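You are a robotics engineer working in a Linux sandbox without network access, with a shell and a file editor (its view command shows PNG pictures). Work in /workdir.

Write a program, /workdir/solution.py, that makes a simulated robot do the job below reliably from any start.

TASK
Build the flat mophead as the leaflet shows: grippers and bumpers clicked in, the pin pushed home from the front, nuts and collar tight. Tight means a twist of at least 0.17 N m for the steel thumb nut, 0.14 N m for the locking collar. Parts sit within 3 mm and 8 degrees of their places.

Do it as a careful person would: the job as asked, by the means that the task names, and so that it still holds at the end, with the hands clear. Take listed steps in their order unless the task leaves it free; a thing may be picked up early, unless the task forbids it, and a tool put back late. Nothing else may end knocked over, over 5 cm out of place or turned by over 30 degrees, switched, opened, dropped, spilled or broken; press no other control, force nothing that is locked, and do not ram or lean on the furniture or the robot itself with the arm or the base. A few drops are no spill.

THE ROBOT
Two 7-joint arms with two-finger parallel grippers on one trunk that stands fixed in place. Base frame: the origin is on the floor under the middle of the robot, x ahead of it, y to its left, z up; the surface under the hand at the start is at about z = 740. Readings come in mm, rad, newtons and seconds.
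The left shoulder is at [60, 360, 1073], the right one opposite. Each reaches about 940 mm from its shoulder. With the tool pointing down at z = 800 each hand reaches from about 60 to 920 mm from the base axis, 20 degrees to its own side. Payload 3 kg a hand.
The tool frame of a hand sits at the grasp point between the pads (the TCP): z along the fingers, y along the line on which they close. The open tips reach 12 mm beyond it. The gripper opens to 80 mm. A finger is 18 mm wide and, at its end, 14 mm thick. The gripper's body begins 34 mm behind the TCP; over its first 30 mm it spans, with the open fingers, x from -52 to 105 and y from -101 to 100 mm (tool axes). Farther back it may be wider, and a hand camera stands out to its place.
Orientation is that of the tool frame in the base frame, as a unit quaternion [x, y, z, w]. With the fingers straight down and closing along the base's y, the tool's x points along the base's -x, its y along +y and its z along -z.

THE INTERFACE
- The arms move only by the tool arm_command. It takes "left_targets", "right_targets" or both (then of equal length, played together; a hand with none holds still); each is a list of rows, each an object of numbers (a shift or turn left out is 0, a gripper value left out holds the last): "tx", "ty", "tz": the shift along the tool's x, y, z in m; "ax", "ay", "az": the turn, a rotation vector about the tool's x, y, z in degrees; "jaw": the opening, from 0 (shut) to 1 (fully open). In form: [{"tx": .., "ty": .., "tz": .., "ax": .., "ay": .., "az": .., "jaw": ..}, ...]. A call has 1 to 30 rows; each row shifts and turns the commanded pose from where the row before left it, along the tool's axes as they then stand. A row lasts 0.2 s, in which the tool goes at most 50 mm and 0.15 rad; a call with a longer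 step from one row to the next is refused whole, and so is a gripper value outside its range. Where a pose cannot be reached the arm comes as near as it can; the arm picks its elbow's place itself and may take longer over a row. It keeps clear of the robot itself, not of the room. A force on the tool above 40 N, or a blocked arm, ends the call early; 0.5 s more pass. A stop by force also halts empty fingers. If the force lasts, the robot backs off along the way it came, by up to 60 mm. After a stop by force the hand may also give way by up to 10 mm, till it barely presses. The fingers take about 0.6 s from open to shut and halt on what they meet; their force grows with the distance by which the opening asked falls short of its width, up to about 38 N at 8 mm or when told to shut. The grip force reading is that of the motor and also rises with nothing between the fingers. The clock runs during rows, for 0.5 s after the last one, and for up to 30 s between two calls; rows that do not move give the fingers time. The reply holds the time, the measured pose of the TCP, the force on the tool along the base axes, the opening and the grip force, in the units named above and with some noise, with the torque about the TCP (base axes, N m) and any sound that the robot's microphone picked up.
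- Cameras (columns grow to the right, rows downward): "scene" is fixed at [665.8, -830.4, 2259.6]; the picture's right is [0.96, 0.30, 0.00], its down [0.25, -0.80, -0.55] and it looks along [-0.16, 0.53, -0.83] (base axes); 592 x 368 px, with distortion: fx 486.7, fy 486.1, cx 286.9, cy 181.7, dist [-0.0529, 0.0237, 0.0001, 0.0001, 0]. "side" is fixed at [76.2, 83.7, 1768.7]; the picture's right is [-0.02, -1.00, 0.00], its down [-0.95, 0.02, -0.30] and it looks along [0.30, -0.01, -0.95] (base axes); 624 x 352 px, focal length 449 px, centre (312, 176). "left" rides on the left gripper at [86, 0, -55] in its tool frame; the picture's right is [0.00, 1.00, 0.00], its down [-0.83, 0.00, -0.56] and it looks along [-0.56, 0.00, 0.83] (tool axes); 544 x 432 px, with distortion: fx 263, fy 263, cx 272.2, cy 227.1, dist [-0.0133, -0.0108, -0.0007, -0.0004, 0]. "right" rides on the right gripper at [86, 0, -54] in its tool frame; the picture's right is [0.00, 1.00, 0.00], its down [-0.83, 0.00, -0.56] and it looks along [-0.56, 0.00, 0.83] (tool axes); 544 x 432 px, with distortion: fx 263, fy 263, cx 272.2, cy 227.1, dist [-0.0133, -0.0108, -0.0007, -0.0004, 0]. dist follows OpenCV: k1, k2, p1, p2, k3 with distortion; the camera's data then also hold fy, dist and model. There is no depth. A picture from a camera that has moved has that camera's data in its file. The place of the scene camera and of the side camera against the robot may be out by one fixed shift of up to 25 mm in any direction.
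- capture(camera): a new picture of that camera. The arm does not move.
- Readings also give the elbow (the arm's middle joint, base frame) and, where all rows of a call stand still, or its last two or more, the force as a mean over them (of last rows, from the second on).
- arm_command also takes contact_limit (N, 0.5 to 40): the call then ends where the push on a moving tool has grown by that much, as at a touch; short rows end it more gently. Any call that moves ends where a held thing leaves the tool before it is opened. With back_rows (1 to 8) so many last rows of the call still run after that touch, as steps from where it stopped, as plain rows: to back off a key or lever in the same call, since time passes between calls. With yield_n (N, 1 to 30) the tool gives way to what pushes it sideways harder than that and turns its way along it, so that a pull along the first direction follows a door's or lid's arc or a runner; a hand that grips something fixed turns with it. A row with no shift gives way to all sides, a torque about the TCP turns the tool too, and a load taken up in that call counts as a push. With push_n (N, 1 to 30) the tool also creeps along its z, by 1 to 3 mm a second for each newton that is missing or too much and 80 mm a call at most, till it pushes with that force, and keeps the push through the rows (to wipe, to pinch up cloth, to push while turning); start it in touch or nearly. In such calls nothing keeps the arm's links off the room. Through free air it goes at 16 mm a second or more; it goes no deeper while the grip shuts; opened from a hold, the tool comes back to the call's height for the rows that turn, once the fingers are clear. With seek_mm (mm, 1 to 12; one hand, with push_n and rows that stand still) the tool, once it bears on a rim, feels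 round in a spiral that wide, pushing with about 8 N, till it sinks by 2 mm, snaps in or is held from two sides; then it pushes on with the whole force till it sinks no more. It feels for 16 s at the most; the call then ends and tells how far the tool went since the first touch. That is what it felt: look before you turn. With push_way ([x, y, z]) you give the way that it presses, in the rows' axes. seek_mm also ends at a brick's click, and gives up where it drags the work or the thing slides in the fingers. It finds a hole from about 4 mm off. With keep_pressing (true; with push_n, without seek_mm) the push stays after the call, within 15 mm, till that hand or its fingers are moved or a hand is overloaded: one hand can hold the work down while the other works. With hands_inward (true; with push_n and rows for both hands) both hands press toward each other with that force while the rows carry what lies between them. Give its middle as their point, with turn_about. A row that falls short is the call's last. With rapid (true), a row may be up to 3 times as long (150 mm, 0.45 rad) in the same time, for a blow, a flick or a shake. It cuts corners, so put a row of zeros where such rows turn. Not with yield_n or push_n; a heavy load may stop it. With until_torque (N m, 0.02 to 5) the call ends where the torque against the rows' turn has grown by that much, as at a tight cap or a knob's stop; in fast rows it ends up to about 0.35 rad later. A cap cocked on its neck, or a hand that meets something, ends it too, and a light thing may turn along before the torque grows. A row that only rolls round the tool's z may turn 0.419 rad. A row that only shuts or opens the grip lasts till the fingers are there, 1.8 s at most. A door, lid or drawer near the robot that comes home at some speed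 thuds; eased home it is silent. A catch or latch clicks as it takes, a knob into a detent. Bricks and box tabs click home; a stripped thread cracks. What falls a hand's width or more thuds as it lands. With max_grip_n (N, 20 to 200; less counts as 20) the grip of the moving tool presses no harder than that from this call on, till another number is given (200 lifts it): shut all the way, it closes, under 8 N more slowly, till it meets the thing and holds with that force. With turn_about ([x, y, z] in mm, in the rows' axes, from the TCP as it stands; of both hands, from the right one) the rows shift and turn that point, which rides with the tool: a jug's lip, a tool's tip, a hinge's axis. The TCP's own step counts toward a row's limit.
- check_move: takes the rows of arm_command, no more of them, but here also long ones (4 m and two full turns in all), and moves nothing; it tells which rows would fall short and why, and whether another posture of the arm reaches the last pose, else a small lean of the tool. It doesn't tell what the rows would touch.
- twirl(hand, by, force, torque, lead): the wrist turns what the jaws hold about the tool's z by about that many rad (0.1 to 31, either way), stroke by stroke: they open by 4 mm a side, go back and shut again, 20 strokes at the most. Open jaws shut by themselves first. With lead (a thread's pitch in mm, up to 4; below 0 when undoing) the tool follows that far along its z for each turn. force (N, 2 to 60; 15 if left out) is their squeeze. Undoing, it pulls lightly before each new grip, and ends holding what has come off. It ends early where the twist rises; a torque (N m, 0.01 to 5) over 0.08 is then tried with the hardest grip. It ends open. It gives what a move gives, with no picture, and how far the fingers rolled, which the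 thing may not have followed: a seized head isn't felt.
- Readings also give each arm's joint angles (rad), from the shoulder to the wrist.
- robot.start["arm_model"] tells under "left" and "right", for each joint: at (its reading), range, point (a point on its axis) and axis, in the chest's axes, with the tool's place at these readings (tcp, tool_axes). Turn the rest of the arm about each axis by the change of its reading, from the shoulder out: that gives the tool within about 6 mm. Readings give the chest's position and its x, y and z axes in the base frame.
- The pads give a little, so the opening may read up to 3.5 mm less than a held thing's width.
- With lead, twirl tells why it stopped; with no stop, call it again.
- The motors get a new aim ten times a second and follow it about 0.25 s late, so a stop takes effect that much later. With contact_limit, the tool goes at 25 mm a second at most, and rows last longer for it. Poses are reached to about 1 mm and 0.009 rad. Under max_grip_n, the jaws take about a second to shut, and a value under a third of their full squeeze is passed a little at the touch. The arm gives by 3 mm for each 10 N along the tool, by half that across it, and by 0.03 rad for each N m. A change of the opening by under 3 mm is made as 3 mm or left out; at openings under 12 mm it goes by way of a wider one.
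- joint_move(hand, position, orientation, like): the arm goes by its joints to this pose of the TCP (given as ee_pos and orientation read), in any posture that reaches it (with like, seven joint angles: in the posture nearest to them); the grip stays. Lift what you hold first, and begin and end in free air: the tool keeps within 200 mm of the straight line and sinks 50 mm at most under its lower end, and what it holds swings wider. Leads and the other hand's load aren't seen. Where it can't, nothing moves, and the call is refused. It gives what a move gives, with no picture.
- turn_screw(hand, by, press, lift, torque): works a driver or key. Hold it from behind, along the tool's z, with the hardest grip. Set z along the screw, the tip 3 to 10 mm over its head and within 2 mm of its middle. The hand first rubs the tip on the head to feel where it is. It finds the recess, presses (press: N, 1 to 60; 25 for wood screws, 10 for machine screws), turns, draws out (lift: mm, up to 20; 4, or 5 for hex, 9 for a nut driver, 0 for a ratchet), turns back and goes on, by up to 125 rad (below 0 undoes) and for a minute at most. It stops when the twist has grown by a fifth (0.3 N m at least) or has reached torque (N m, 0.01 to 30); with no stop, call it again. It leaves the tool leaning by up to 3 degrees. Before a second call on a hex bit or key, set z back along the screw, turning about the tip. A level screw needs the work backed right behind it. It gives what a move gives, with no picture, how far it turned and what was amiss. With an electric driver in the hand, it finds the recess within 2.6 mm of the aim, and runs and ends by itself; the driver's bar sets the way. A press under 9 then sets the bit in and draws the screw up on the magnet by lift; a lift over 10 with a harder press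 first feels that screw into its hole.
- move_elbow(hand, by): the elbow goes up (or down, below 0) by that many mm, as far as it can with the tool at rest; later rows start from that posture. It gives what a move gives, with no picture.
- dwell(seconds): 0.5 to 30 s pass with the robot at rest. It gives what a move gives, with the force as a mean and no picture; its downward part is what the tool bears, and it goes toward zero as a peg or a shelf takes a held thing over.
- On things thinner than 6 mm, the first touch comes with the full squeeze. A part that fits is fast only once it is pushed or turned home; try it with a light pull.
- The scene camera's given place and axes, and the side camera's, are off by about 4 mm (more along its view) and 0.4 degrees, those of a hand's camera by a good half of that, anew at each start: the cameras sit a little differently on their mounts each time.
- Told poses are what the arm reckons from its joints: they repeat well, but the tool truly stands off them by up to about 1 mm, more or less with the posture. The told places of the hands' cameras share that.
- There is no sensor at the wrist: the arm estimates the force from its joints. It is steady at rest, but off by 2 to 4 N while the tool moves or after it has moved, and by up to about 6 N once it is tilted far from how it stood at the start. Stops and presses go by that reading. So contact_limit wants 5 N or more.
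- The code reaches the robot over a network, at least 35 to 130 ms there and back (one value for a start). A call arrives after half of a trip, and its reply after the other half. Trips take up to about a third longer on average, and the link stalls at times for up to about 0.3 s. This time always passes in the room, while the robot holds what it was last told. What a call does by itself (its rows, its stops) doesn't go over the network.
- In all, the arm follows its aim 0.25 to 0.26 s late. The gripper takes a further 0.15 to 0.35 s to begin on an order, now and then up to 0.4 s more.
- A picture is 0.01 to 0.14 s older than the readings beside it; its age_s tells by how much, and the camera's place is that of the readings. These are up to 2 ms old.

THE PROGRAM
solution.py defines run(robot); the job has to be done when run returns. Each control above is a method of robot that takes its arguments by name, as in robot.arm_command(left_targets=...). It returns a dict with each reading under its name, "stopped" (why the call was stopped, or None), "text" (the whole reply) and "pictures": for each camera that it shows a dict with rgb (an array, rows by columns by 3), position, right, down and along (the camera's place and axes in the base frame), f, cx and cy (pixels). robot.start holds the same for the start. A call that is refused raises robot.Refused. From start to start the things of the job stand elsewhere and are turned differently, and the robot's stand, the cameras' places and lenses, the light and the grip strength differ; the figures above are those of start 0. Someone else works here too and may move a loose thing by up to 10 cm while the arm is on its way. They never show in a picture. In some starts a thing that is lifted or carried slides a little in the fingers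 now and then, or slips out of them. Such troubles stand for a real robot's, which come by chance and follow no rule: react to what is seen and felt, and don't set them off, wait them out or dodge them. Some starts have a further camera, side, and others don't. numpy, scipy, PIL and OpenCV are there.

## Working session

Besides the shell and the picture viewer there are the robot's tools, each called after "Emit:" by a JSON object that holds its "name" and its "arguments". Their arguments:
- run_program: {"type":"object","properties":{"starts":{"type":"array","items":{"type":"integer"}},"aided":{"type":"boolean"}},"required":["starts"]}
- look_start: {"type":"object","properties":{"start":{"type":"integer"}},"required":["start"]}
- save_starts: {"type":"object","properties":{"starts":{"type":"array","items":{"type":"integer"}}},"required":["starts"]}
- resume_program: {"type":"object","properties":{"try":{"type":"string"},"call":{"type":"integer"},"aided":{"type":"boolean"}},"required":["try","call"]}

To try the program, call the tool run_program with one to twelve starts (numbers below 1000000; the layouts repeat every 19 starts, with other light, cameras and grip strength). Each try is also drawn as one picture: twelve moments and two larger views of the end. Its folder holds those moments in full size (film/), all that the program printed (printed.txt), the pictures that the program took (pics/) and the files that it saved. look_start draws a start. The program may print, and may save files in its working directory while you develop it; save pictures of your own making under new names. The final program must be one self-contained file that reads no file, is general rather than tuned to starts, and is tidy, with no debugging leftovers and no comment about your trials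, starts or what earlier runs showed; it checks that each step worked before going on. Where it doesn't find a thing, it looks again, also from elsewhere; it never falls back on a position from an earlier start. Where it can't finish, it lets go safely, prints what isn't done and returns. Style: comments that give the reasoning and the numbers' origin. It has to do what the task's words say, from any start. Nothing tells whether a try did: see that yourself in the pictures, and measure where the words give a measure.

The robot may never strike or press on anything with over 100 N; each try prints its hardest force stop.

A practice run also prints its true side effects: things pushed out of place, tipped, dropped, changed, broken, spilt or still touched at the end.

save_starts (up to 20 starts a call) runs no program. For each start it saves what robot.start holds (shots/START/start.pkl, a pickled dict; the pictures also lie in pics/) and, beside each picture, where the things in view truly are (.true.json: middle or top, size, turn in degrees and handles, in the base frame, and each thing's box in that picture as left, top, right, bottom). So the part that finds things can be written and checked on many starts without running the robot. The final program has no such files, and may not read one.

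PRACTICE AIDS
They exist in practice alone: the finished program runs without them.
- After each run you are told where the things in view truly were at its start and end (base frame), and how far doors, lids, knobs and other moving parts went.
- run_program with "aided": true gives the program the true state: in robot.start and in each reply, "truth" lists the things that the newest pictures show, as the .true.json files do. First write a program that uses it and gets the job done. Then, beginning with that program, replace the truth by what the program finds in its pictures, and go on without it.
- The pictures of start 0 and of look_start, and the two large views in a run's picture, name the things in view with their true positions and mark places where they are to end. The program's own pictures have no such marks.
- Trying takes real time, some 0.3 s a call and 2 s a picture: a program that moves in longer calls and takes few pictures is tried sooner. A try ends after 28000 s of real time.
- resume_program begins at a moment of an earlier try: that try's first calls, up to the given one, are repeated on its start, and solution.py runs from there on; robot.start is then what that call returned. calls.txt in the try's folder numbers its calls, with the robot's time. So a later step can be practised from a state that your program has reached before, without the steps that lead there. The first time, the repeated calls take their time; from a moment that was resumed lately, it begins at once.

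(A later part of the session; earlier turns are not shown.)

Emit:
{"name": "run_program", "arguments": {"starts": [171,172,173,174,175,176,177,178], "aided": true}}

```text
start 171: the program ran to its end; ended at 1853 s after 1022 calls; force stops 0; side effects: none; picture: runs/051_start171/film.png
truly, at the start (base frame, mm): bare mop frame middle [452.0, 61.0, 766.0], turned -91.0 degrees; saddle clamp middle [314.0, 389.0, 748.0], turned 39.0 degrees; saddle clamp middle [305.0, 249.0, 748.0], turned 17.0 degrees; swivel fork middle [318.0, 138.0, 762.0], turned -41.0 degrees; pole socket middle [361.0, -133.0, 788.0], turned 131.0 degrees; pivot pin middle [331.0, -73.0, 747.0], turned 109.0 degrees; cloth gripper middle [394.0, 444.0, 747.0], turned 74.0 degrees; cloth gripper middle [376.0, 315.0, 747.0], turned 101.0 degrees; cloth gripper middle [312.0, 329.0, 747.0], turned -178.0 degrees; cloth gripper middle [458.0, 347.0, 747.0], turned 117.0 degrees; end bumper middle [553.0, 333.0, 748.0], turned 123.0 degrees; steel thumb nut middle [402.0, -190.0, 747.0], turned 62.0 degrees; end bumper middle [586.0, -251.0, 748.0], turned -95.0 degrees; steel thumb nut middle [468.0, -308.0, 747.0], turned -82.0 degrees; locking collar middle [545.0, -37.0, 751.0], turned 72.0 degrees; pin rest middle [342.0, 60.0, 747.0], turned -90.0 degrees
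truly, at the end (base frame, mm): bare mop frame middle [450.0, 53.0, 766.0], turned -90.0 degrees; saddle clamp middle [450.0, 105.0, 766.0], turned 90.0 degrees; saddle clamp middle [450.0, 1.0, 766.0], turned -90.0 degrees; swivel fork middle [450.0, 53.0, 772.0], turned -90.0 degrees; pole socket middle [451.0, 53.0, 816.0], turned 90.0 degrees; pivot pin middle [443.0, 54.0, 784.0], turned -92.0 degrees; cloth gripper middle [426.0, 177.0, 758.0], turned 59.0 degrees; cloth gripper middle [426.0, -71.0, 758.0], turned 26.0 degrees; cloth gripper middle [474.0, -71.0, 758.0], turned -177.0 degrees; cloth gripper middle [474.0, 177.0, 758.0], turned 163.0 degrees; end bumper middle [450.0, 229.0, 758.0], turned 90.0 degrees; steel thumb nut middle [450.0, 117.0, 781.0], turned -31.0 degrees; end bumper middle [451.0, -123.0, 758.0], turned 91.0 degrees; steel thumb nut middle [450.0, -11.0, 781.0], turned -54.0 degrees; locking collar middle [450.0, 53.0, 857.0], turned 58.0 degrees; socket stand middle [470.0, -230.0, 751.0], turned -90.0 degrees
[44] Trouble in fitting cloth gripper 1: DROP gripper.
[191] Trouble in fitting bumper 1: DROP bumper.
[318] Trouble in fitting clamp 1: DROP clamp.
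[537] Trouble in fitting the socket: DROP socket.
[723] Trouble in fitting the collar: DROP collar.
[845] Trouble in fitting the collar: the collar does not sit in its place.
[876] Trouble in fitting the collar: the part was not found, or no hand can get at it.
[906] Trouble in fitting the collar: the part was not found, or no hand can get at it.
[934] Trouble in fitting the collar: the part was not found, or no hand can get at it.
[964] Trouble in fitting the collar: the part was not found, or no hand can get at it.
[992] Trouble in fitting the collar: the part was not found, or no hand can get at it.
[1022] Trouble in fitting the collar: the part was not found, or no hand can get at it.
[1022] Not done: fitting the collar.
[1022] cpu 561 pics 309

start 172: the program ran to its end; ended at 1673 s after 791 calls; force stops 0; side effects: none; picture: runs/051_start172/film.png
truly, at the start (base frame, mm): bare mop frame middle [564.0, -13.0, 766.0], turned -80.0 degrees; saddle clamp middle [403.0, 117.0, 748.0], turned -91.0 degrees; saddle clamp middle [683.0, -328.0, 748.0], turned -177.0 degrees; swivel fork middle [685.0, 156.0, 762.0], turned -111.0 degrees; pole socket middle [686.0, -14.0, 788.0], turned 33.0 degrees; pivot pin middle [412.0, 16.0, 751.0], turned -63.0 degrees; cloth gripper middle [495.0, 369.0, 747.0], turned 111.0 degrees; cloth gripper middle [485.0, 285.0, 747.0], turned 95.0 degrees; cloth gripper middle [424.0, 294.0, 747.0], turned 120.0 degrees; cloth gripper middle [590.0, 229.0, 747.0], turned 71.0 degrees; end bumper middle [666.0, 285.0, 748.0], turned 172.0 degrees; steel thumb nut middle [462.0, -249.0, 747.0], turned 126.0 degrees; end bumper middle [753.0, -246.0, 748.0], turned -2.0 degrees; steel thumb nut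 middle [394.0, -254.0, 747.0], turned -25.0 degrees; locking collar middle [680.0, -82.0, 751.0], turned 96.0 degrees; socket stand middle [570.0, -280.0, 751.0], turned -90.0 degrees
truly, at the end (base frame, mm): bare mop frame middle [560.0, -12.0, 766.0], turned -80.0 degrees; saddle clamp middle [570.0, -63.0, 766.0], turned -80.0 degrees; saddle clamp middle [550.0, 39.0, 766.0], turned 100.0 degrees; swivel fork middle [560.0, -12.0, 772.0], turned -80.0 degrees; pole socket middle [560.0, -12.0, 816.0], turned 100.0 degrees; pivot pin middle [553.0, -13.0, 784.0], turned -79.0 degrees; cloth gripper middle [514.0, 106.0, 758.0], turned 121.0 degrees; cloth gripper middle [606.0, -129.0, 758.0], turned 37.0 degrees; cloth gripper middle [559.0, -138.0, 758.0], turned 55.0 degrees; cloth gripper middle [561.0, 114.0, 758.0], turned 96.0 degrees; end bumper middle [528.0, 161.0, 758.0], turned -79.0 degrees; steel thumb nut middle [548.0, 51.0, 781.0], turned 117.0 degrees; end bumper middle [592.0, -185.0, 758.0], turned -80.0 degrees; steel thumb nut middle [572.0, -75.0, 781.0], turned -33.0 degrees; locking collar middle [560.0, -12.0, 857.0], turned 165.0 degrees; socket stand middle [570.0, -280.0, 751.0], turned -90.0 degrees
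[144] Trouble in fitting bumper 1: DROP bumper.
[193] slide bumper [-0.11 -0.02  0.  ] [-0.13 -1.24  0.06]
[309] Trouble in fitting thumb nut 1: DROP nut.
[505] Trouble in fitting the socket: DROP socket.
[694] Trouble in fitting the collar: DROP collar.
[791] The mophead is built.
[791] cpu 377 pics 192

start 173: the program ran to its end; ended at 1650 s after 846 calls; force stops 1, the hardest at 40 N; side effects: none; picture: runs/051_start173/film.png
truly, at the start (base frame, mm): bare mop frame middle [550.0, 40.0, 766.0], turned -95.0 degrees; saddle clamp middle [657.0, 34.0, 748.0], turned 179.0 degrees; saddle clamp middle [439.0, 187.0, 748.0], turned -173.0 degrees; swivel fork middle [732.0, 433.0, 762.0], turned 161.0 degrees; pole socket middle [504.0, -379.0, 788.0], turned 18.0 degrees; pivot pin middle [429.0, -13.0, 748.0], turned 40.0 degrees; cloth gripper middle [602.0, 413.0, 747.0], turned 100.0 degrees; cloth gripper middle [468.0, 366.0, 747.0], turned 102.0 degrees; cloth gripper middle [449.0, 312.0, 747.0], turned 65.0 degrees; cloth gripper middle [532.0, 368.0, 747.0], turned 83.0 degrees; end bumper middle [680.0, 298.0, 748.0], turned 93.0 degrees; steel thumb nut middle [478.0, -198.0, 747.0], turned 55.0 degrees; end bumper middle [679.0, -251.0, 748.0], turned -113.0 degrees; steel thumb nut middle [417.0, -291.0, 747.0], turned 124.0 degrees; locking collar middle [655.0, -75.0, 751.0], turned 88.0 degrees; pin rest middle [426.0, 5.0, 747.0], turned -98.0 degrees
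truly, at the end (base frame, mm): bare mop frame middle [552.0, 38.0, 766.0], turned -93.0 degrees; saddle clamp middle [549.0, -13.0, 766.0], turned -94.0 degrees; saddle clamp middle [555.0, 90.0, 766.0], turned 87.0 degrees; swivel fork middle [552.0, 39.0, 772.0], turned 87.0 degrees; pole socket middle [553.0, 39.0, 816.0], turned -93.0 degrees; pivot pin middle [545.0, 39.0, 784.0], turned -93.0 degrees; cloth gripper middle [584.0, 161.0, 758.0], turned 96.0 degrees; cloth gripper middle [536.0, 163.0, 757.0], turned 113.0 degrees; cloth gripper middle [569.0, -87.0, 758.0], turned 63.0 degrees; cloth gripper middle [521.0, -84.0, 758.0], turned 122.0 degrees; end bumper middle [563.0, 214.0, 758.0], turned 87.0 degrees; steel thumb nut middle [548.0, -25.0, 781.0], turned 65.0 degrees; end bumper middle [542.0, -137.0, 758.0], turned -93.0 degrees; steel thumb nut middle [556.0, 102.0, 781.0], turned 102.0 degrees; locking collar middle [553.0, 39.0, 857.0], turned 129.0 degrees; socket stand middle [570.0, -230.0, 751.0], turned -90.0 degrees
[44] Trouble in fitting cloth gripper 1: DROP gripper.
[189] Trouble in fitting bumper 1: DROP bumper.
[283] Trouble in fitting the fork: DROP fork.
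[532] Trouble in fitting the socket: DROP socket.
[710] Trouble in fitting the collar: DROP collar.
[747] Trouble in fitting the collar: the collar is not where it was.
[846] The mophead is built.
[846] cpu 429 pics 224

start 174: the program ran to its end; ended at 1274 s after 601 calls; force stops 0; side effects: none; picture: runs/051_start174/film.png
truly, at the start (base frame, mm): bare mop frame middle [519.0, 4.0, 766.0], turned -94.0 degrees; saddle clamp middle [659.0, 43.0, 748.0], turned 8.0 degrees; saddle clamp middle [426.0, -296.0, 748.0], turned 72.0 degrees; swivel fork middle [633.0, 207.0, 762.0], turned 26.0 degrees; pole socket middle [389.0, -149.0, 788.0], turned 42.0 degrees; pivot pin middle [403.0, 126.0, 751.0], turned -66.0 degrees; cloth gripper middle [403.0, 226.0, 747.0], turned 74.0 degrees; cloth gripper middle [397.0, 314.0, 747.0], turned 78.0 degrees; cloth gripper middle [592.0, 326.0, 747.0], turned 121.0 degrees; cloth gripper middle [469.0, 249.0, 747.0], turned 87.0 degrees; end bumper middle [644.0, 268.0, 748.0], turned -92.0 degrees; steel thumb nut middle [427.0, -215.0, 747.0], turned 110.0 degrees; end bumper middle [645.0, -205.0, 748.0], turned -45.0 degrees; steel thumb nut middle [535.0, -359.0, 747.0], turned -32.0 degrees; locking collar middle [675.0, -43.0, 751.0], turned 82.0 degrees; socket stand middle [520.0, -280.0, 751.0], turned -90.0 degrees
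truly, at the end (base frame, mm): bare mop frame middle [518.0, 5.0, 766.0], turned -94.0 degrees; saddle clamp middle [515.0, -46.0, 766.0], turned -94.0 degrees; saddle clamp middle [521.0, 57.0, 766.0], turned 86.0 degrees; swivel fork middle [518.0, 5.0, 772.0], turned -94.0 degrees; pole socket middle [518.0, 6.0, 816.0], turned 86.0 degrees; pivot pin middle [511.0, 6.0, 784.0], turned -94.0 degrees; cloth gripper middle [534.0, -120.0, 758.0], turned 58.0 degrees; cloth gripper middle [486.0, -117.0, 758.0], turned 1.0 degrees; cloth gripper middle [502.0, 131.0, 758.0], turned 118.0 degrees; cloth gripper middle [549.0, 127.0, 758.0], turned 99.0 degrees; end bumper middle [529.0, 181.0, 758.0], turned -94.0 degrees; steel thumb nut middle [522.0, 69.0, 781.0], turned 87.0 degrees; end bumper middle [506.0, -170.0, 758.0], turned 86.0 degrees; steel thumb nut middle [514.0, -59.0, 781.0], turned -7.0 degrees; locking collar middle [518.0, 6.0, 857.0], turned 154.0 degrees; socket stand middle [520.0, -280.0, 751.0], turned -90.0 degrees
[45] Trouble in fitting cloth gripper 1: DROP gripper.
[132] Trouble in fitting cloth gripper 3: the cloth gripper is not where it was.
[601] The mophead is built.
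[601] cpu 107 pics 137

start 175: the program ran to its end; ended at 1127 s after 506 calls; force stops 0; side effects: none; picture: runs/051_start175/film.png
truly, at the start (base frame, mm): bare mop frame middle [610.0, 23.0, 766.0], turned -89.0 degrees; saddle clamp middle [457.0, 106.0, 748.0], turned 41.0 degrees; saddle clamp middle [482.0, -134.0, 748.0], turned 78.0 degrees; swivel fork middle [746.0, 56.0, 762.0], turned -30.0 degrees; pole socket middle [582.0, -206.0, 788.0], turned 163.0 degrees; pivot pin middle [478.0, -54.0, 747.0], turned 78.0 degrees; cloth gripper middle [509.0, 205.0, 747.0], turned -133.0 degrees; cloth gripper middle [545.0, 270.0, 747.0], turned 99.0 degrees; cloth gripper middle [627.0, 358.0, 747.0], turned -82.0 degrees; cloth gripper middle [605.0, 276.0, 747.0], turned 89.0 degrees; end bumper middle [712.0, 330.0, 748.0], turned -57.0 degrees; steel thumb nut middle [491.0, -210.0, 747.0], turned 117.0 degrees; end bumper middle [726.0, -226.0, 748.0], turned -69.0 degrees; steel thumb nut middle [443.0, -265.0, 747.0], turned -156.0 degrees; locking collar middle [750.0, -105.0, 751.0], turned -65.0 degrees; socket stand middle [620.0, -280.0, 751.0], turned -90.0 degrees
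truly, at the end (base frame, mm): bare mop frame middle [614.0, 21.0, 766.0], turned -88.0 degrees; saddle clamp middle [612.0, 72.0, 766.0], turned 92.0 degrees; saddle clamp middle [615.0, -31.0, 766.0], turned -88.0 degrees; swivel fork middle [614.0, 20.0, 772.0], turned -88.0 degrees; pole socket middle [614.0, 20.0, 816.0], turned -88.0 degrees; pivot pin middle [607.0, 20.0, 784.0], turned -88.0 degrees; cloth gripper middle [584.0, 143.0, 758.0], turned -117.0 degrees; cloth gripper middle [643.0, -102.0, 758.0], turned 27.0 degrees; cloth gripper middle [632.0, 146.0, 758.0], turned -79.0 degrees; cloth gripper middle [595.0, -104.0, 758.0], turned 91.0 degrees; end bumper middle [606.0, 196.0, 758.0], turned -88.0 degrees; steel thumb nut middle [616.0, -43.0, 781.0], turned 151.0 degrees; end bumper middle [621.0, -155.0, 758.0], turned 92.0 degrees; steel thumb nut middle [611.0, 85.0, 781.0], turned -142.0 degrees; locking collar middle [614.0, 20.0, 857.0], turned -30.0 degrees; socket stand middle [620.0, -280.0, 751.0], turned -90.0 degrees
[170] slide bumper [ 0.1   0.01 -0.29] [-0.02 -1.16  0.01]
[263] slide nut [-0.09  0.04  1.24] [ 0.04  0.16 -0.01]
[506] The mophead is built.
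[506] cpu 45 pics 104

start 176: the program ran to its end; ended at 1304 s after 614 calls; force stops 0; side effects: none; picture: runs/051_start176/film.png
truly, at the start (base frame, mm): bare mop frame middle [613.0, 61.0, 766.0], turned -92.0 degrees; saddle clamp middle [468.0, 412.0, 748.0], turned 139.0 degrees; saddle clamp middle [481.0, -280.0, 748.0], turned -17.0 degrees; swivel fork middle [732.0, 227.0, 762.0], turned -8.0 degrees; pole socket middle [733.0, -129.0, 788.0], turned -104.0 degrees; pivot pin middle [511.0, 118.0, 751.0], turned -91.0 degrees; cloth gripper middle [461.0, 290.0, 747.0], turned -166.0 degrees; cloth gripper middle [447.0, 228.0, 747.0], turned 109.0 degrees; cloth gripper middle [675.0, 404.0, 747.0], turned -99.0 degrees; cloth gripper middle [516.0, 206.0, 747.0], turned 125.0 degrees; end bumper middle [708.0, 312.0, 748.0], turned -79.0 degrees; steel thumb nut middle [545.0, -191.0, 747.0], turned -27.0 degrees; end bumper middle [732.0, -234.0, 748.0], turned -62.0 degrees; steel thumb nut middle [487.0, -160.0, 747.0], turned 120.0 degrees; locking collar middle [729.0, 27.0, 751.0], turned 80.0 degrees; socket stand middle [620.0, -230.0, 751.0], turned -90.0 degrees
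truly, at the end (base frame, mm): bare mop frame middle [613.0, 63.0, 766.0], turned -91.0 degrees; saddle clamp middle [614.0, 114.0, 766.0], turned 89.0 degrees; saddle clamp middle [611.0, 11.0, 766.0], turned -91.0 degrees; swivel fork middle [613.0, 63.0, 772.0], turned -91.0 degrees; pole socket middle [613.0, 63.0, 816.0], turned -91.0 degrees; pivot pin middle [606.0, 63.0, 784.0], turned -92.0 degrees; cloth gripper middle [634.0, -61.0, 758.0], turned -150.0 degrees; cloth gripper middle [586.0, -60.0, 758.0], turned 123.0 degrees; cloth gripper middle [591.0, 188.0, 758.0], turned -101.0 degrees; cloth gripper middle [639.0, 187.0, 758.0], turned 137.0 degrees; end bumper middle [616.0, 239.0, 758.0], turned -91.0 degrees; steel thumb nut middle [614.0, 127.0, 781.0], turned -2.0 degrees; end bumper middle [609.0, -113.0, 758.0], turned -91.0 degrees; steel thumb nut middle [611.0, -1.0, 781.0], turned 104.0 degrees; locking collar middle [613.0, 63.0, 857.0], turned -27.0 degrees; socket stand middle [620.0, -230.0, 751.0], turned -90.0 degrees
[43] Trouble in fitting cloth gripper 1: DROP gripper.
[180] Trouble in fitting bumper 1: the bumper is not where it was.
[614] The mophead is built.
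[614] cpu 96 pics 141

start 177: the program ran to its end; ended at 1503 s after 709 calls; force stops 0; side effects: none; picture: runs/051_start177/film.png
truly, at the start (base frame, mm): bare mop frame middle [665.0, 126.0, 766.0], turned -81.0 degrees; saddle clamp middle [804.0, 206.0, 748.0], turned 10.0 degrees; saddle clamp middle [576.0, -192.0, 748.0], turned 36.0 degrees; swivel fork middle [531.0, 262.0, 762.0], turned 126.0 degrees; pole socket middle [693.0, -330.0, 788.0], turned -44.0 degrees; pivot pin middle [505.0, 60.0, 747.0], turned -117.0 degrees; cloth gripper middle [544.0, 473.0, 747.0], turned 74.0 degrees; cloth gripper middle [497.0, 387.0, 747.0], turned 54.0 degrees; cloth gripper middle [605.0, 435.0, 747.0], turned 110.0 degrees; cloth gripper middle [651.0, 370.0, 747.0], turned 105.0 degrees; end bumper middle [753.0, 404.0, 748.0], turned -100.0 degrees; steel thumb nut middle [527.0, -74.0, 747.0], turned 88.0 degrees; end bumper middle [784.0, -163.0, 748.0], turned 148.0 degrees; steel thumb nut middle [646.0, -260.0, 747.0], turned -142.0 degrees; locking collar middle [808.0, 90.0, 751.0], turned 113.0 degrees; pin rest middle [542.0, 110.0, 747.0], turned -90.0 degrees
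truly, at the end (base frame, mm): bare mop frame middle [661.0, 120.0, 766.0], turned -82.0 degrees; saddle clamp middle [668.0, 69.0, 766.0], turned -82.0 degrees; saddle clamp middle [655.0, 171.0, 766.0], turned 98.0 degrees; swivel fork middle [661.0, 121.0, 772.0], turned -82.0 degrees; pole socket middle [661.0, 121.0, 816.0], turned -82.0 degrees; pivot pin middle [654.0, 119.0, 784.0], turned -83.0 degrees; cloth gripper middle [621.0, 240.0, 758.0], turned 66.0 degrees; cloth gripper middle [701.0, 1.0, 758.0], turned 66.0 degrees; cloth gripper middle [654.0, -6.0, 758.0], turned 103.0 degrees; cloth gripper middle [668.0, 246.0, 758.0], turned 111.0 degrees; end bumper middle [637.0, 295.0, 758.0], turned -82.0 degrees; steel thumb nut middle [669.0, 57.0, 781.0], turned -11.0 degrees; end bumper middle [685.0, -54.0, 758.0], turned 98.0 degrees; steel thumb nut middle [652.0, 184.0, 781.0], turned -14.0 degrees; locking collar middle [661.0, 121.0, 857.0], turned -164.0 degrees; pin rest middle [542.0, 110.0, 747.0], turned -90.0 degrees
[204] Trouble in fitting the fork: DROP fork.
[363] Trouble in fitting thumb nut 1: DROP nut.
[614] Trouble in fitting the collar: DROP collar.
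[709] The mophead is built.
[709] cpu 152 pics 174

start 178: the program ran to its end; ended at 1673 s after 863 calls; force stops 1, the hardest at 40 N; side effects: none; picture: runs/051_start178/film.png
truly, at the start (base frame, mm): bare mop frame middle [645.0, 38.0, 766.0], turned -88.0 degrees; saddle clamp middle [740.0, 368.0, 748.0], turned -129.0 degrees; saddle clamp middle [785.0, -38.0, 748.0], turned 58.0 degrees; swivel fork middle [751.0, 112.0, 762.0], turned -93.0 degrees; pole socket middle [524.0, -431.0, 788.0], turned -64.0 degrees; pivot pin middle [533.0, -103.0, 747.0], turned -117.0 degrees; cloth gripper middle [548.0, 338.0, 747.0], turned 65.0 degrees; cloth gripper middle [496.0, 179.0, 747.0], turned 54.0 degrees; cloth gripper middle [505.0, 249.0, 747.0], turned 8.0 degrees; cloth gripper middle [675.0, 315.0, 747.0], turned 107.0 degrees; end bumper middle [765.0, 205.0, 748.0], turned -109.0 degrees; steel thumb nut middle [579.0, -200.0, 747.0], turned -43.0 degrees; end bumper middle [827.0, -245.0, 748.0], turned 31.0 degrees; steel thumb nut middle [645.0, -215.0, 747.0], turned 129.0 degrees; locking collar middle [736.0, -190.0, 751.0], turned -78.0 degrees; socket stand middle [670.0, -280.0, 751.0], turned -90.0 degrees
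truly, at the end (base frame, mm): bare mop frame middle [644.0, 35.0, 766.0], turned -88.0 degrees; saddle clamp middle [645.0, -17.0, 766.0], turned -88.0 degrees; saddle clamp middle [642.0, 86.0, 766.0], turned 93.0 degrees; swivel fork middle [644.0, 35.0, 772.0], turned -88.0 degrees; pole socket middle [644.0, 35.0, 816.0], turned -87.0 degrees; pivot pin middle [637.0, 35.0, 784.0], turned -87.0 degrees; cloth gripper middle [614.0, 157.0, 758.0], turned 67.0 degrees; cloth gripper middle [625.0, -90.0, 758.0], turned 85.0 degrees; cloth gripper middle [662.0, 159.0, 758.0], turned 26.0 degrees; cloth gripper middle [673.0, -88.0, 758.0], turned 109.0 degrees; end bumper middle [636.0, 210.0, 758.0], turned -87.0 degrees; steel thumb nut middle [647.0, -29.0, 781.0], turned -31.0 degrees; end bumper middle [651.0, -141.0, 758.0], turned -88.0 degrees; steel thumb nut middle [641.0, 98.0, 781.0], turned 148.0 degrees; locking collar middle [644.0, 35.0, 857.0], turned -76.0 degrees; socket stand middle [670.0, -280.0, 751.0], turned -90.0 degrees
[45] Trouble in fitting cloth gripper 1: DROP gripper.
[190] Trouble in fitting bumper 1: DROP bumper.
[326] Trouble in fitting clamp 1: DROP clamp.
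[379] slide clamp [0.9  0.1  0.55] [-0.11  0.79 -0.06]
[483] Trouble in fitting thumb nut 1: DROP nut.
[629] Trouble in fitting thumb nut 2: the thumb nut is not where it was.
[863] The mophead is built.
[863] cpu 260 pics 230
```

```bash
cd /workdir && export OMP_NUM_THREADS=1; python3 dev/lg.py 51/171 790 880 '^(?!.*(survey|try_routes|STEP)).*$' 200 | tail -90
```

```text
823 SURVEY frame (449.5 51.6 740.0 -90.0 0.0) leaf (647.5 25.0 740.0 -91.5 0.0) ((252.5) (-447.5) (560.0)) {1: (585.0)} [(collar (588.0 136.3 740.0 0.1 0.0))] clutter [array([ 470 -226.]) array([345. 59.]
823 fix [(array([-0.86 0.1  -1.03]) array([-0.36 -0.09 4.64] dtype=float32)) (array([ 1.1  1.18 -1.53]) array([-0.39 -0.11 4.72] dtype=float32))]
823 PLAN collar (collar (2.4) left grasp (588.0 136.3 759.0 -14.9 0.0) w 38.9 seat (0.0 0.0 106.0 -0.0 0.0) tool (449.5 51.6 865.0 -90.0 0.0) tipped False (588.0 136.3 740.0 -14.9 0.0))
826 approach L 1 (587.9 136.8 874.8 -15.2 0.6) F[ 1.5 -0.2 -0.5] w51.0
827 FIT refit collar (588.4 137.0 740.0 -14.9 0.0) 0.93 n 92 d [ 0.3 0.78 -0.03 0 0 0 ]
827 FIT refit collar (588.4 136.9 740.0 -14.9 0.0) 0.93 n 92 d [ 0.31 0.77 -0.05 0 0 0 ]
828 approach L 3 (588.0 137.2 803.8 -14.7 0.2) F[ 1.7 -0.2 -0.8] w51.0
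829 FIT refit collar (588.2 137.1 740.0 -14.9 0.0) 0.93 n 122 d [-0.26 0.14 0.03 0 0 0 ]
829 FIT refit collar (588.2 137.1 740.0 -14.9 0.0) 0.94 n 122 d [-0.27 0.14 0.04 0 0 0 ]
830 take L 2 (588.4 136.9 789.3 -14.7 0.2) F[ 1.2 1.6 -0.1] w51.0
831 take L 8 {cl: 8} (588.2 136.8 758.8 -15.2 0.3) F[ 2.3 0.7 -0.9] w51.0
832 shut L 1 (588.0 136.9 758.3 -15.2 0.3) F[ 2.2 1. -1.2] w39.3
833 FIT measure_grip collar (588.2 137.2 740.1 -14.9 0.0) 0.92 n 77 d [-0.02 0.07 0.09 0 0 0 ]
833 FIT measure_grip collar (588.2 137.2 740.1 -14.9 0.0) 0.92 n 77 d [-0.04 0.06 0.1 0 0 0 ]
833 FIT sight_load held (588.4 137.1 758.0 -15.2 0.8) 0.85 n 92 d [-0.07 -0.01 0.17 0.05 -0.58 0 ]
833 FIT sight_load held (588.4 137.1 758.0 -15.2 0.8) 0.86 n 92 d [-0.07 -0.01 0.17 0.04 -0.59 0 ]
834 grip L 2 (588.6 136.8 784.7 -15.2 0.3) F[ 1.4 0.2 -2.1] w39.3
838 FIT sight_load held (449.8 51.4 927.6 -90.1 0.7) 1.00 n 92 d [-0.14 0 0.14 0.03 -0.28 0 ]
838 FIT sight_load held (449.8 51.4 927.6 -90.1 0.7) 1.00 n 92 d [-0.14 0 0.13 0.05 -0.28 0 ]
838 FIT refit_frame frame (449.8 52.7 740.2 -90.0 0.1) 0.78 n 76 d [-1.11 0.29 0.17 0 -0.08 -0.02]
838 FIT seat_by_base socket (450.2 53.6 769.0 -89.6 0.3) 0.79 n 86 d [-0.9 0.38 0.51 -0.3 0.12 0.34]
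839 mount L 2 (450.4 53.2 891.4 -90.1 0.3) F[ 1.7 -0.8 -1. ] w39.3
840 FIT sight_load held (450.4 53.4 891.6 -90.1 0.9) 1.00 n 92 d [-0.01 0 0.09 0.04 -0.41 0 ]
840 FIT sight_load held (450.4 53.4 891.7 -90.1 0.9) 1.00 n 92 d [0 0 0.08 0.03 -0.4 0 ]
840 FIT refit_frame frame (449.8 52.8 740.0 -89.9 0.0) 0.50 n 14 d [-0.11 0 0 0 0 0.04]
840 FIT seat_by_base socket (450.1 53.1 769.0 -89.5 0.5) 0.83 n 74 d [-0.35 0.26 0.51 -0.39 -0.33 0.47]
841 lower L 3 (450.6 53.3 885.0 -90.1 0.3) F[ 0.1 -0.8 0.7] w39.3
842 lower L 11 {cl: 5} (450.8 53.1 869.2 -89.6 0.3) F[ 0.7 0 -1.1] w39.3
843 let_go L 1 (450.7 53.2 869.2 -89.6 0.3) F[ 0.7 0.2 -1. ] w49.3
844 mount L 7 (450.6 53.7 918.6 -89.6 0.3) F[0.7 1. 0.1] w49.3
845 FIT refit_frame frame (449.6 52.8 739.5 -90.0 0.2) 0.88 n 170 d [-0.12 -0.16 -0.46 -0.11 -0.19 0 ]
845 FIT inspect collar (450.4 53.3 845.9 -90.0 0.3) 0.99 n 98 d [-0.47 0.81 -8.58 -0.19 -0.26 0 ]
845 PRINT Trouble in fitting the collar: the collar does not sit in its place.
876 SURVEY frame (449.2 51.7 740.0 -89.9 0.0) leaf (647.5 25.0 740.0 -91.5 0.0) ((252.5) (-447.5) (560.0)) {1: (585.0)} [] clutter [array([ 471. -229.]) array([345. 61.])]
876 fix [(array([-0.86 0.1  -1.03]) array([-0.36 -0.09 4.64] dtype=float32)) (array([ 1.1  1.18 -1.53]) array([-0.39 -0.11 4.72] dtype=float32))]
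876 PLAN collar None
876 PLAN drag None
876 PRINT Trouble in fitting the collar: the part was not found or no hand can get at it.
```

```bash
cd /workdir && cat src/e_bench.py
```

```text
# ---------------------------------------------------------------------------------------------
# What is known of the bench
# ---------------------------------------------------------------------------------------------

class Thing:
    """Something on the table. The hands keep pad mm off its cloud of surface points."""

    def __init__(self, kind, pose, shape=None, pad=4.0):
        self.kind, self.shape, self.pad = kind, shape or SHAPES[kind], pad
        self.move(pose)

    def move(self, pose):
        self.pose = pose
        self.cloud, self.tones = skin(self.shape, pose, 10 if self.kind == 'leaflet' else 5)

    @property
    def middle(self):
        return self.pose(middle_of(self.kind))

    @property
    def tipped(self):
        return self.kind != 'pin' and not stands(self.pose)


def clutter(blob):
    """A patch that is no part. The tallest such thing, the socket's stand, is 22 mm high."""
    middle, size, yaw = cv2.minAreaRect(blob.astype(np.float32))
    return Thing('clutter', level(*middle, TABLE, yaw), [Box(*[(-s / 2, s / 2) for s in size], (0, 22))])


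# The tones in the order of search, the parts that have them, and the least patch (mm2) that can be one.
TONED = (('black', ['socket'], 150), ('green', ['fork'], 400), ('yellow', ['bumper'], 400), ('blue', ['gripper'], 200),
         ('red', ['collar', 'pin'], 80), ('grey', ['clamp', 'nut'], 100))
# The share of edges, the likeness and the bore that a part must show. Colour alone tells the coloured
# ones; the grey ones have to be told from the socket's stand and the pin's rest.
PROOF = {'clamp': (0.65, 0.6, 0.5), 'nut': (0.6, 0.2, 0.6), 'pin': (0.52, 0.25, 0), 'other': (0.5, 0.55, 0)}


class Bench:
    def __init__(self):
        self.frame = None
        self.built = []         # (kind, seat) of each part that is on the frame
        self.fast = []          # the seats of those that are clicked in, screwed tight or pushed home
        self.loose = []
        self.fixed = []         # the leaflet, and clutter
        self.top = None         # the table's front edge, and its right and left edge
        self.walls = {}
        self.holders = []       # the socket's stand and the pin's rest
        self.sought = set()     # the things that a hand has gone for
        self.counted = Counter(socket=1)    # how many parts of a kind have to be in sight; nothing hides the socket
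        self.handled = set()    # the kinds that were taken up in the present step, and may have tumbled

    @property
    def things(self):
        return [self.frame] * bool(self.frame) + self.loose + self.fixed

    def assembly(self, without=None):
        """The frame with its parts. Only what is clicked in sits exactly enough to place the frame by."""
        return SHAPES['frame'] + [Placed(solid, seat, kind in ('gripper', 'bumper'))
                                  for kind, seat in self.built if seat is not without for solid in SHAPES[kind]]

    def open_seats(self, kind):
        return [seat for seat in PARTS[kind].seats if (kind, seat) not in self.built]

    def set_built(self, built):
        self.built = built
        self.frame = Thing('frame', self.frame.pose, self.assembly(), 2.5)

    def strike_off(self, seat):
        self.set_built([entry for entry in self.built if entry[1] is not seat])

    def fit_built(self, views, kind, seat, slack, others=(), offsets=(Pose(),)):
        """The best fit of a part that sits on the frame, at one of the offsets from its seat."""
        others = [(self.assembly(seat), self.frame.pose), *others]
        return best_fit(fit_shape(views, SHAPES[kind], self.frame.pose @ seat @ offset, slack, others) for offset in offsets)

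    def fit_pin(self, views):
        """The pin in the fork, however far in it is."""
        return self.fit_built(views, 'pin', PIN_SEAT, (3, 1, 1, 0, 0.3, 0.3), (), [Pose((-out, 0, 0)) for out in range(0, 20, 4)])

    def socket_stands(self, views, others=()):
        return self.fit_built(views, 'socket', SOCKET_SEAT, (3, 3, 1, 1, 1, 1), others).share > 0.4

    def check_joint(self, views):
        """Till the pin is home it may stay in the fork or fall out, and without it the socket can topple."""
        if not self.open_seats('socket') and PIN_SEAT not in self.fast:
            self.strike_off(PIN_SEAT)
            if self.fit_pin(views).share > 0.4:
                self.set_built(self.built + [('pin', PIN_SEAT)])
            elif not self.socket_stands(views):
                self.strike_off(SOCKET_SEAT)

    def survey(self, views, leniency=0.0):
        """Finds everything anew, from views that cover the table."""
        search = Search(views)
        if self.top is None:
            front, edges, darker = search.table_edges()
            self.top = front, edges[-1], edges[1]
            # Beyond a free edge the floor shows, darker by 0.8 or more; else a wall stands 30 mm off it.
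            self.walls = {side: side * edges[side] + 25 for side in SIDES if darker[side] < 0.55}
        front, right, left = self.top
        within = (XS > front + 5)[:, None] & (YS > right + 5) & (YS < left - 8)

        edge = search.bar(search.plan(TONES[1:], 8) * within, 380, 90, np.arange(-180, 0, 2), True)[1]
        rough = edge @ level(0, 45, 0)
        fit = fit_shape(search.near(rough.p) or views, self.assembly(), rough, (4, 4, 0, 0, 0, 1.5), (), (8, 5, 3, 2, 2))
        if fit.share < 0.5:
            raise Trouble('the frame is not in sight')
        self.frame = Thing('frame', level(*fit.pose.p[:2], TABLE, fit.pose.yaw), self.assembly(), 2.5)
        self.check_joint(search.near(rough.p) or views)
        search.explain(self.frame.shape, self.frame.pose)

        foot = search.bar(search.plan(TONES[1:], 0) * within, 420, 16, np.arange(-120, -60, 1.5), False)[1]
        before, self.loose, self.fixed = self.loose, [], [Thing('leaflet', foot, pad=8)]
        search.explain(SHAPES['leaflet'], foot, 5)
        within &= (XS < foot.p[0] + 150)[:, None]

        # By its tone alone, a part that has tumbled may pass for one that stands.
        suspects = self.handled | {thing.kind for thing in before if thing.tipped}
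        self.find_standing(search, within, set(PARTS) - suspects, leniency)
        for kind in filter(self.lost, PARTS):
            self.find_tumbled(search, within, kind, [thing for thing in before if thing.kind == kind], leniency)
        self.find_standing(search, within, suspects, leniency)
        self.counted |= self.count()
        # What is left over is clutter, but for the shade inside the collar and the floor that shows at the edges.
        within &= (XS > front + 25)[:, None] & (YS > right + 25) & (YS < left - 25)
        collars = [thing.pose.p[:2] for thing in self.loose if thing.kind == 'collar']
        self.fixed += [clutter(blob) for blob in search.blobs(TONES[1:-1], within, 100)
                       if all(norm(blob.mean(0) - middle) > 15 for middle in collars)]
        self.holders = self.holders or self.fixed[1:]

    def count(self):
        return Counter([kind for kind, _ in self.built] + [thing.kind for thing in self.loose])

    def missing(self, kind):
        return self.count()[kind] < len(PARTS[kind].seats)

    def expect(self, kind):
        """One more part of a kind than is built in must lie somewhere, if only on its side."""
        self.counted |= {kind: 1 + sum(built == kind for built, _ in self.built)}

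    def lost(self, kind):
        return self.count()[kind] < self.counted[kind]

    def find_standing(self, search, within, wanted, leniency):
        for tone, kinds, least in TONED:
            # A second round takes apart what lay in one patch.
            for _ in range(2):
                blobs = search.blobs([tone], within, least)
                self.match_blobs(search, blobs, [kind for kind in kinds if kind in wanted], leniency)

    def match_blobs(self, search, blobs, kinds, leniency):
        found = []
        for k, blob in enumerate(blobs):
            for kind in filter(self.missing, kinds):
                fit, likeness = search.identify(kind, blob, rests_of(kind))
                shown = np.array([fit.share, likeness, bore_shows(search.near(fit.pose.p) or search.views, kind, fit.pose)])
                if (shown >= np.array(PROOF.get(kind, PROOF['other'])) - leniency).all():
                    found.append((shown.sum(), k, kind, fit.pose))
        taken = set()
        for _, k, kind, pose in sorted(found, key=lambda entry: -entry[0]):
            if k not in taken and self.missing(kind):
                taken.add(k)
                self.add_loose(search, kind, pose)

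    def find_tumbled(self, search, within, kind, before, leniency):
        """Looks where such parts were before, and wherever their tone shows."""
        # By their edges alone, the stand and the rest pass for a clamp or a nut.
        holders = self.holders * (kind in ('clamp', 'nut'))
        hunt, finds, middles = Hunt(search.views, kind, self.frame, self.loose + self.fixed + holders), [], []
        for merit, middle, pose in hunt.find([(*thing.middle[:2], TABLE) for thing in before] + hunt.spots(within)):
            merit -= 0.17 * any(thing.shape[0].distance(thing.pose.inv([(*middle[:2], TABLE + 10)])) < 4 for thing in holders)
            # So do some spots on the frame; what a hand has gone for in vain comes later.
            in_vain = sum(thing.tipped and norm(thing.middle - middle) < 20 for thing in self.sought)
            finds += [(merit - 0.15 * in_vain, middle, pose)] * int(merit > 0.64 - leniency)
        for _, middle, pose in sorted(finds, key=lambda find: -find[0]):
            if self.lost(kind) and all(norm(middle - other) > 22 for other in middles):
                middles.append(middle)
                self.add_loose(search, kind, true_way_up(hunt.near(middle), kind, pose))

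    def add_loose(self, search, kind, pose):
        self.loose.append(Thing(kind, settled(kind, pose)))
        search.explain(SHAPES[kind], pose)

    def clutter_at(self, spot):
        return [thing for thing in self.fixed if thing.kind == 'clutter' and norm((thing.pose.p - spot)[:2]) < 45]

    def hiding(self, but=None):
        """What may stand in a line of sight."""
        return [(thing.shape, thing.pose) for thing in [self.frame] + self.loose if thing is not but]

    def check_unmoved(self, view):
        """Someone else works here: each coloured part in plain view of an empty hand must be where it was."""
        for thing in self.loose:
            points = thing.cloud[thing.tones != 'hole']
            seen = view.shows(points, self.hiding(thing))
            if thing.kind in ('nut', 'clamp', 'pin') or seen.mean() < 0.7 or norm((points[0] - view.camera.p)[:2]) > 260:
                continue
            column, row = view.project(points[seen]).round().astype(int).T
            if (view.map('tones')[row, column] == TONES.index(thing.shape[0].tone)).mean() < 0.3:
                raise Trouble(f'a {PARTS[thing.kind].name} is no longer where it was')

    def rooms(self, tool, boxes, skip=(), enough=30.0):
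        """How far boxes in a tool's axes stay from each wall and each thing, up to enough."""
        corners = tool(np.vstack([box.corners for box in boxes]))
        rooms = [wall - (side * corners[:, 1]).max() for side, wall in self.walls.items()]
        lo, hi, back = corners.min(0) - enough, corners.max(0) + enough, tool.inv
        for thing in self.things:
            points = back(thing.cloud[((thing.cloud > lo) & (thing.cloud < hi)).all(1)])
            near = len(points) and thing not in skip
            rooms.append(min(box.distance(points).min() for box in boxes) - thing.pad if near else enough)
        return np.array(rooms + [enough])

    def arm_room(self, arm, joints):
        """How far wrist and forearm stay from the walls, from what is tall and from the other hand, parked.
        They are taken as balls; the forearm's flat side stands out by 130 mm along the wrist's axis."""
        tool, pivots, axes = arm.forward(joints)
        wrist, elbow = pivots[5], pivots[3]
        balls = np.array([tool((0, 0, -135)), tool((0, 0, -200)), wrist, (wrist + elbow) / 2, elbow,
                          wrist + 70 * axes[5], wrist - 70 * axes[5]])
        radii = np.array([60, 60, 65, 75, 115, 60, 60])
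        rooms = [wall - (side * balls[:, 1] + radii).max() for side, wall in self.walls.items()]
        other = arm.parked(HAND_CORNERS) * (1, -1, 1) + (0, 35 * arm.side, 0)
        tall = np.vstack([other] + [thing.cloud[thing.cloud[:, 2] > TABLE + 60] for thing in self.things])
        return min(rooms + [(np.linalg.norm(tall[:, None] - balls, axis=2) - radii).min()])

    def free_spots(self, near, room, skip=()):
        """Places on the table with so much room round them, the nearest first."""
        front, right, left = self.top
        behind = self.fixed[0].pose.p[0] if self.fixed else 700
        spots = mesh(np.arange(front + 60, behind - 40, 25), np.arange(right + 60, left - 60, 25))
        taken = np.vstack([thing.cloud[::2, :2] for thing in self.things if thing not in skip])
        spots = [spot for spot in spots if np.linalg.norm(taken - spot, axis=1).min() > room]
        return sorted(spots, key=lambda spot: norm(spot - near[:2]))
```

```bash
cd /workdir && export OMP_NUM_THREADS=1; grep -n "collar" src/a_geo.py src/c_find.py src/f_plan.py | cut -c1-220; python3 dev/lg.py 51/171 715 825 '(PRINT|SURVEY|PLAN|FIT refit |shut|lay|let_go)' 240 | tail -40; python3 dev/lg.py 51/172 760 791 '(lower|inspect|screw|twist)' 200 | head -20
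```

```text
src/a_geo.py:249:ROUND = ('gripper', 'nut', 'collar')
src/a_geo.py:277:    'collar': [Round('z', (0, 0), 19.65, (0.2, 21.7), 'red', bore=15.2)],
src/a_geo.py:312:    'collar': Part('collar', 19, 9.5, 8, [level(0, 0, 106)], [(0, 0, 0, 38.9)]),
src/a_geo.py:319:           'collar': [(level(0, 0, 11), 38.9)],
src/a_geo.py:331:THREADS = {'nut': Thread(1.0, 6.0, 17, 0.17), 'collar': Thread(3.0, 8.5, 20, 0.14)}
src/c_find.py:163:GUESSES = {'gripper': 1, 'nut': 1, 'collar': 1, 'bumper': 2, 'fork': 3, 'clamp': 6, 'socket': 6, 'pin': 6}
src/c_find.py:231:LANDINGS = {'gripper': WHEEL, 'nut': WHEEL, 'collar': WHEEL[:3], 'pin': [('y', 6, 360), ('y', -12, 360)],
719 shut L 1 (546.1 -38.3 758.8 -165.4 0.3) F[ 2. 1.9 -1.8] w39.3
723 PRINT Trouble in fitting the collar: DROP collar.
755 SURVEY frame (449.5 51.8 740.0 -89.8 0.0) leaf (647.5 25.0 740.0 -91.5 0.0) ((252.5) (-447.5) (560.0)) {1: (585.0)} [(collar (601.9 101.8 760.0 79.7 89.9))] clutter [array([ 471. -229.]) array([345. 61.])]
755 PLAN collar (collar (76.9) left grasp (605.6 94.7 769.1 -44.8 25.0) w 38.9 seat None tool None tipped True (601.9 101.8 760.0 -44.8 89.9))
764 shut L 1 (606.5 95.5 769.0 -44.9 24.8) F[ 0.6 -1.1 -0.4] w38.2
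777 shut R 1 (518.0 -14.5 979.5 126.1 87.9) F[-4.9 -0.5 -3.3] w39.3
783 try_routes R J (587.7 138.1 969.9 15.1 0.3) F[-1.2 -0.5 -1.4] w39.3
784 try_routes R 4 {cl: 12} (587.8 137.8 819.5 15.1 0.3) F[0.2 1.3 0.7] w39.3
785 FIT sight_load held (587.8 137.9 819.3 15.1 0.2) 0.94 n 104 d [ 0.04 -0.01 0.08 0.02 0.1 0 ]
785 FIT sight_load held (587.9 137.9 819.3 15.1 0.2) 0.94 n 104 d [ 0.03 -0.01 0.09 0.03 0.09 0 ]
786 lay R 14 {cl: 8} (587.9 137.9 762.4 15.1 0.3) F[-0.6 2.1 -0.2] w39.3
787 lay R 5 {cl: 5} (587.6 137.6 759.5 15.2 0.3) F[-0.9 0.3 -0.8] w39.3 STOP5 touch
788 let_go R 1 (587.6 137.6 759.4 15.2 0.3) F[-0.8 0.5 -1.1] w49.3
823 SURVEY frame (449.5 51.6 740.0 -90.0 0.0) leaf (647.5 25.0 740.0 -91.5 0.0) ((252.5) (-447.5) (560.0)) {1: (585.0)} [(collar (588.0 136.3 740.0 0.1 0.0))] clutter [array([ 470 -226.]) array([345. 59.])]
823 PLAN collar (collar (2.4) left grasp (588.0 136.3 759.0 -14.9 0.0) w 38.9 seat (0.0 0.0 106.0 -0.0 0.0) tool (449.5 51.6 865.0 -90.0 0.0) tipped False (588.0 136.3 740.0 -14.9 0.0))
760 screw R 23 (558.3 -11.0 866.9 160.3 0.0) F[1.1 1.6 1.4] w60.6
761 screw R 0 {by: (2.792) torque: 0.14} (559.5 -12.0 866.0 0.2 0.4) F[ 0.4 -0.1 3. ] w58.5 rolled: 2.793 | strokes: 2
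762 screw R 23 (558.4 -10.1 866.2 160.2 0.4) F[0.2 1. 2.7] w58.5
763 screw R 0 {by: (2.792) torque: 0.14} (559.6 -11.9 864.9 0.3 0.3) F[-1.1 1.4 2. ] w60.4 rolled: 2.793 | strokes: 2
764 screw R 23 (558.3 -9.8 864.7 159.9 0.5) F[0.5 1.4 2.3] w60.4
765 screw R 0 {by: (2.792) torque: 0.14} (559.3 -11.3 864.3 -0.6 0.6) F[-0.1 -0.9 1.1] w60.8 rolled: 2.793 | strokes: 2
766 screw R 23 (559.3 -11.8 866.8 160.5 0.2) F[-0.3 1.2 1.7] w60.8
767 screw R 0 {by: (2.792) torque: 0.14} (559.8 -12.4 865.4 0.1 0.5) F[-0.4 0.9 3.1] w58.8 rolled: 2.793 | strokes: 2
768 screw R 23 (558.1 -11.3 865.1 160.0 0.6) F[0.2 1.9 2.8] w58.8
769 screw R 0 {by: (2.792) torque: 0.14} (558.7 -10.3 864.2 93.1 0.4) F[-2.4 0.3 2.6] w59.4 rolled: 2.094 | strokes: 3 | TIGHT
770 screw R 10 (558.3 -10.4 866.4 160.4 0.2) F[ 1. -0.5 1.7] w59.4
771 screw R 0 {by: (0.523) torque: 0.224} (559.6 -11.3 866.6 147.2 0.4) F[-0.3 1.2 2.7] w59.4 rolled: 0.14 | strokes: 2 | TIGHT
772 screw R 2 (558.5 -10.4 865.8 160.2 0.3) F[-0.2 1.5 2.6] w59.4
773 screw R 6 (558.5 -10.5 915.9 160.0 0.3) F[-0.6 0.7 1.7] w59.4
774 FIT refit_frame frame (558.6 -11.1 739.2 -79.6 0.1) 0.89 n 364 d [-0.08 -0.46 -0.81 0.01 0.06 -0.01]
774 FIT inspect collar (559.0 -11.4 845.8 -79.6 0.4) 0.99 n 103 d [ 0.4 0.34 -0.18 0.35 -0.12 0 ]
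```

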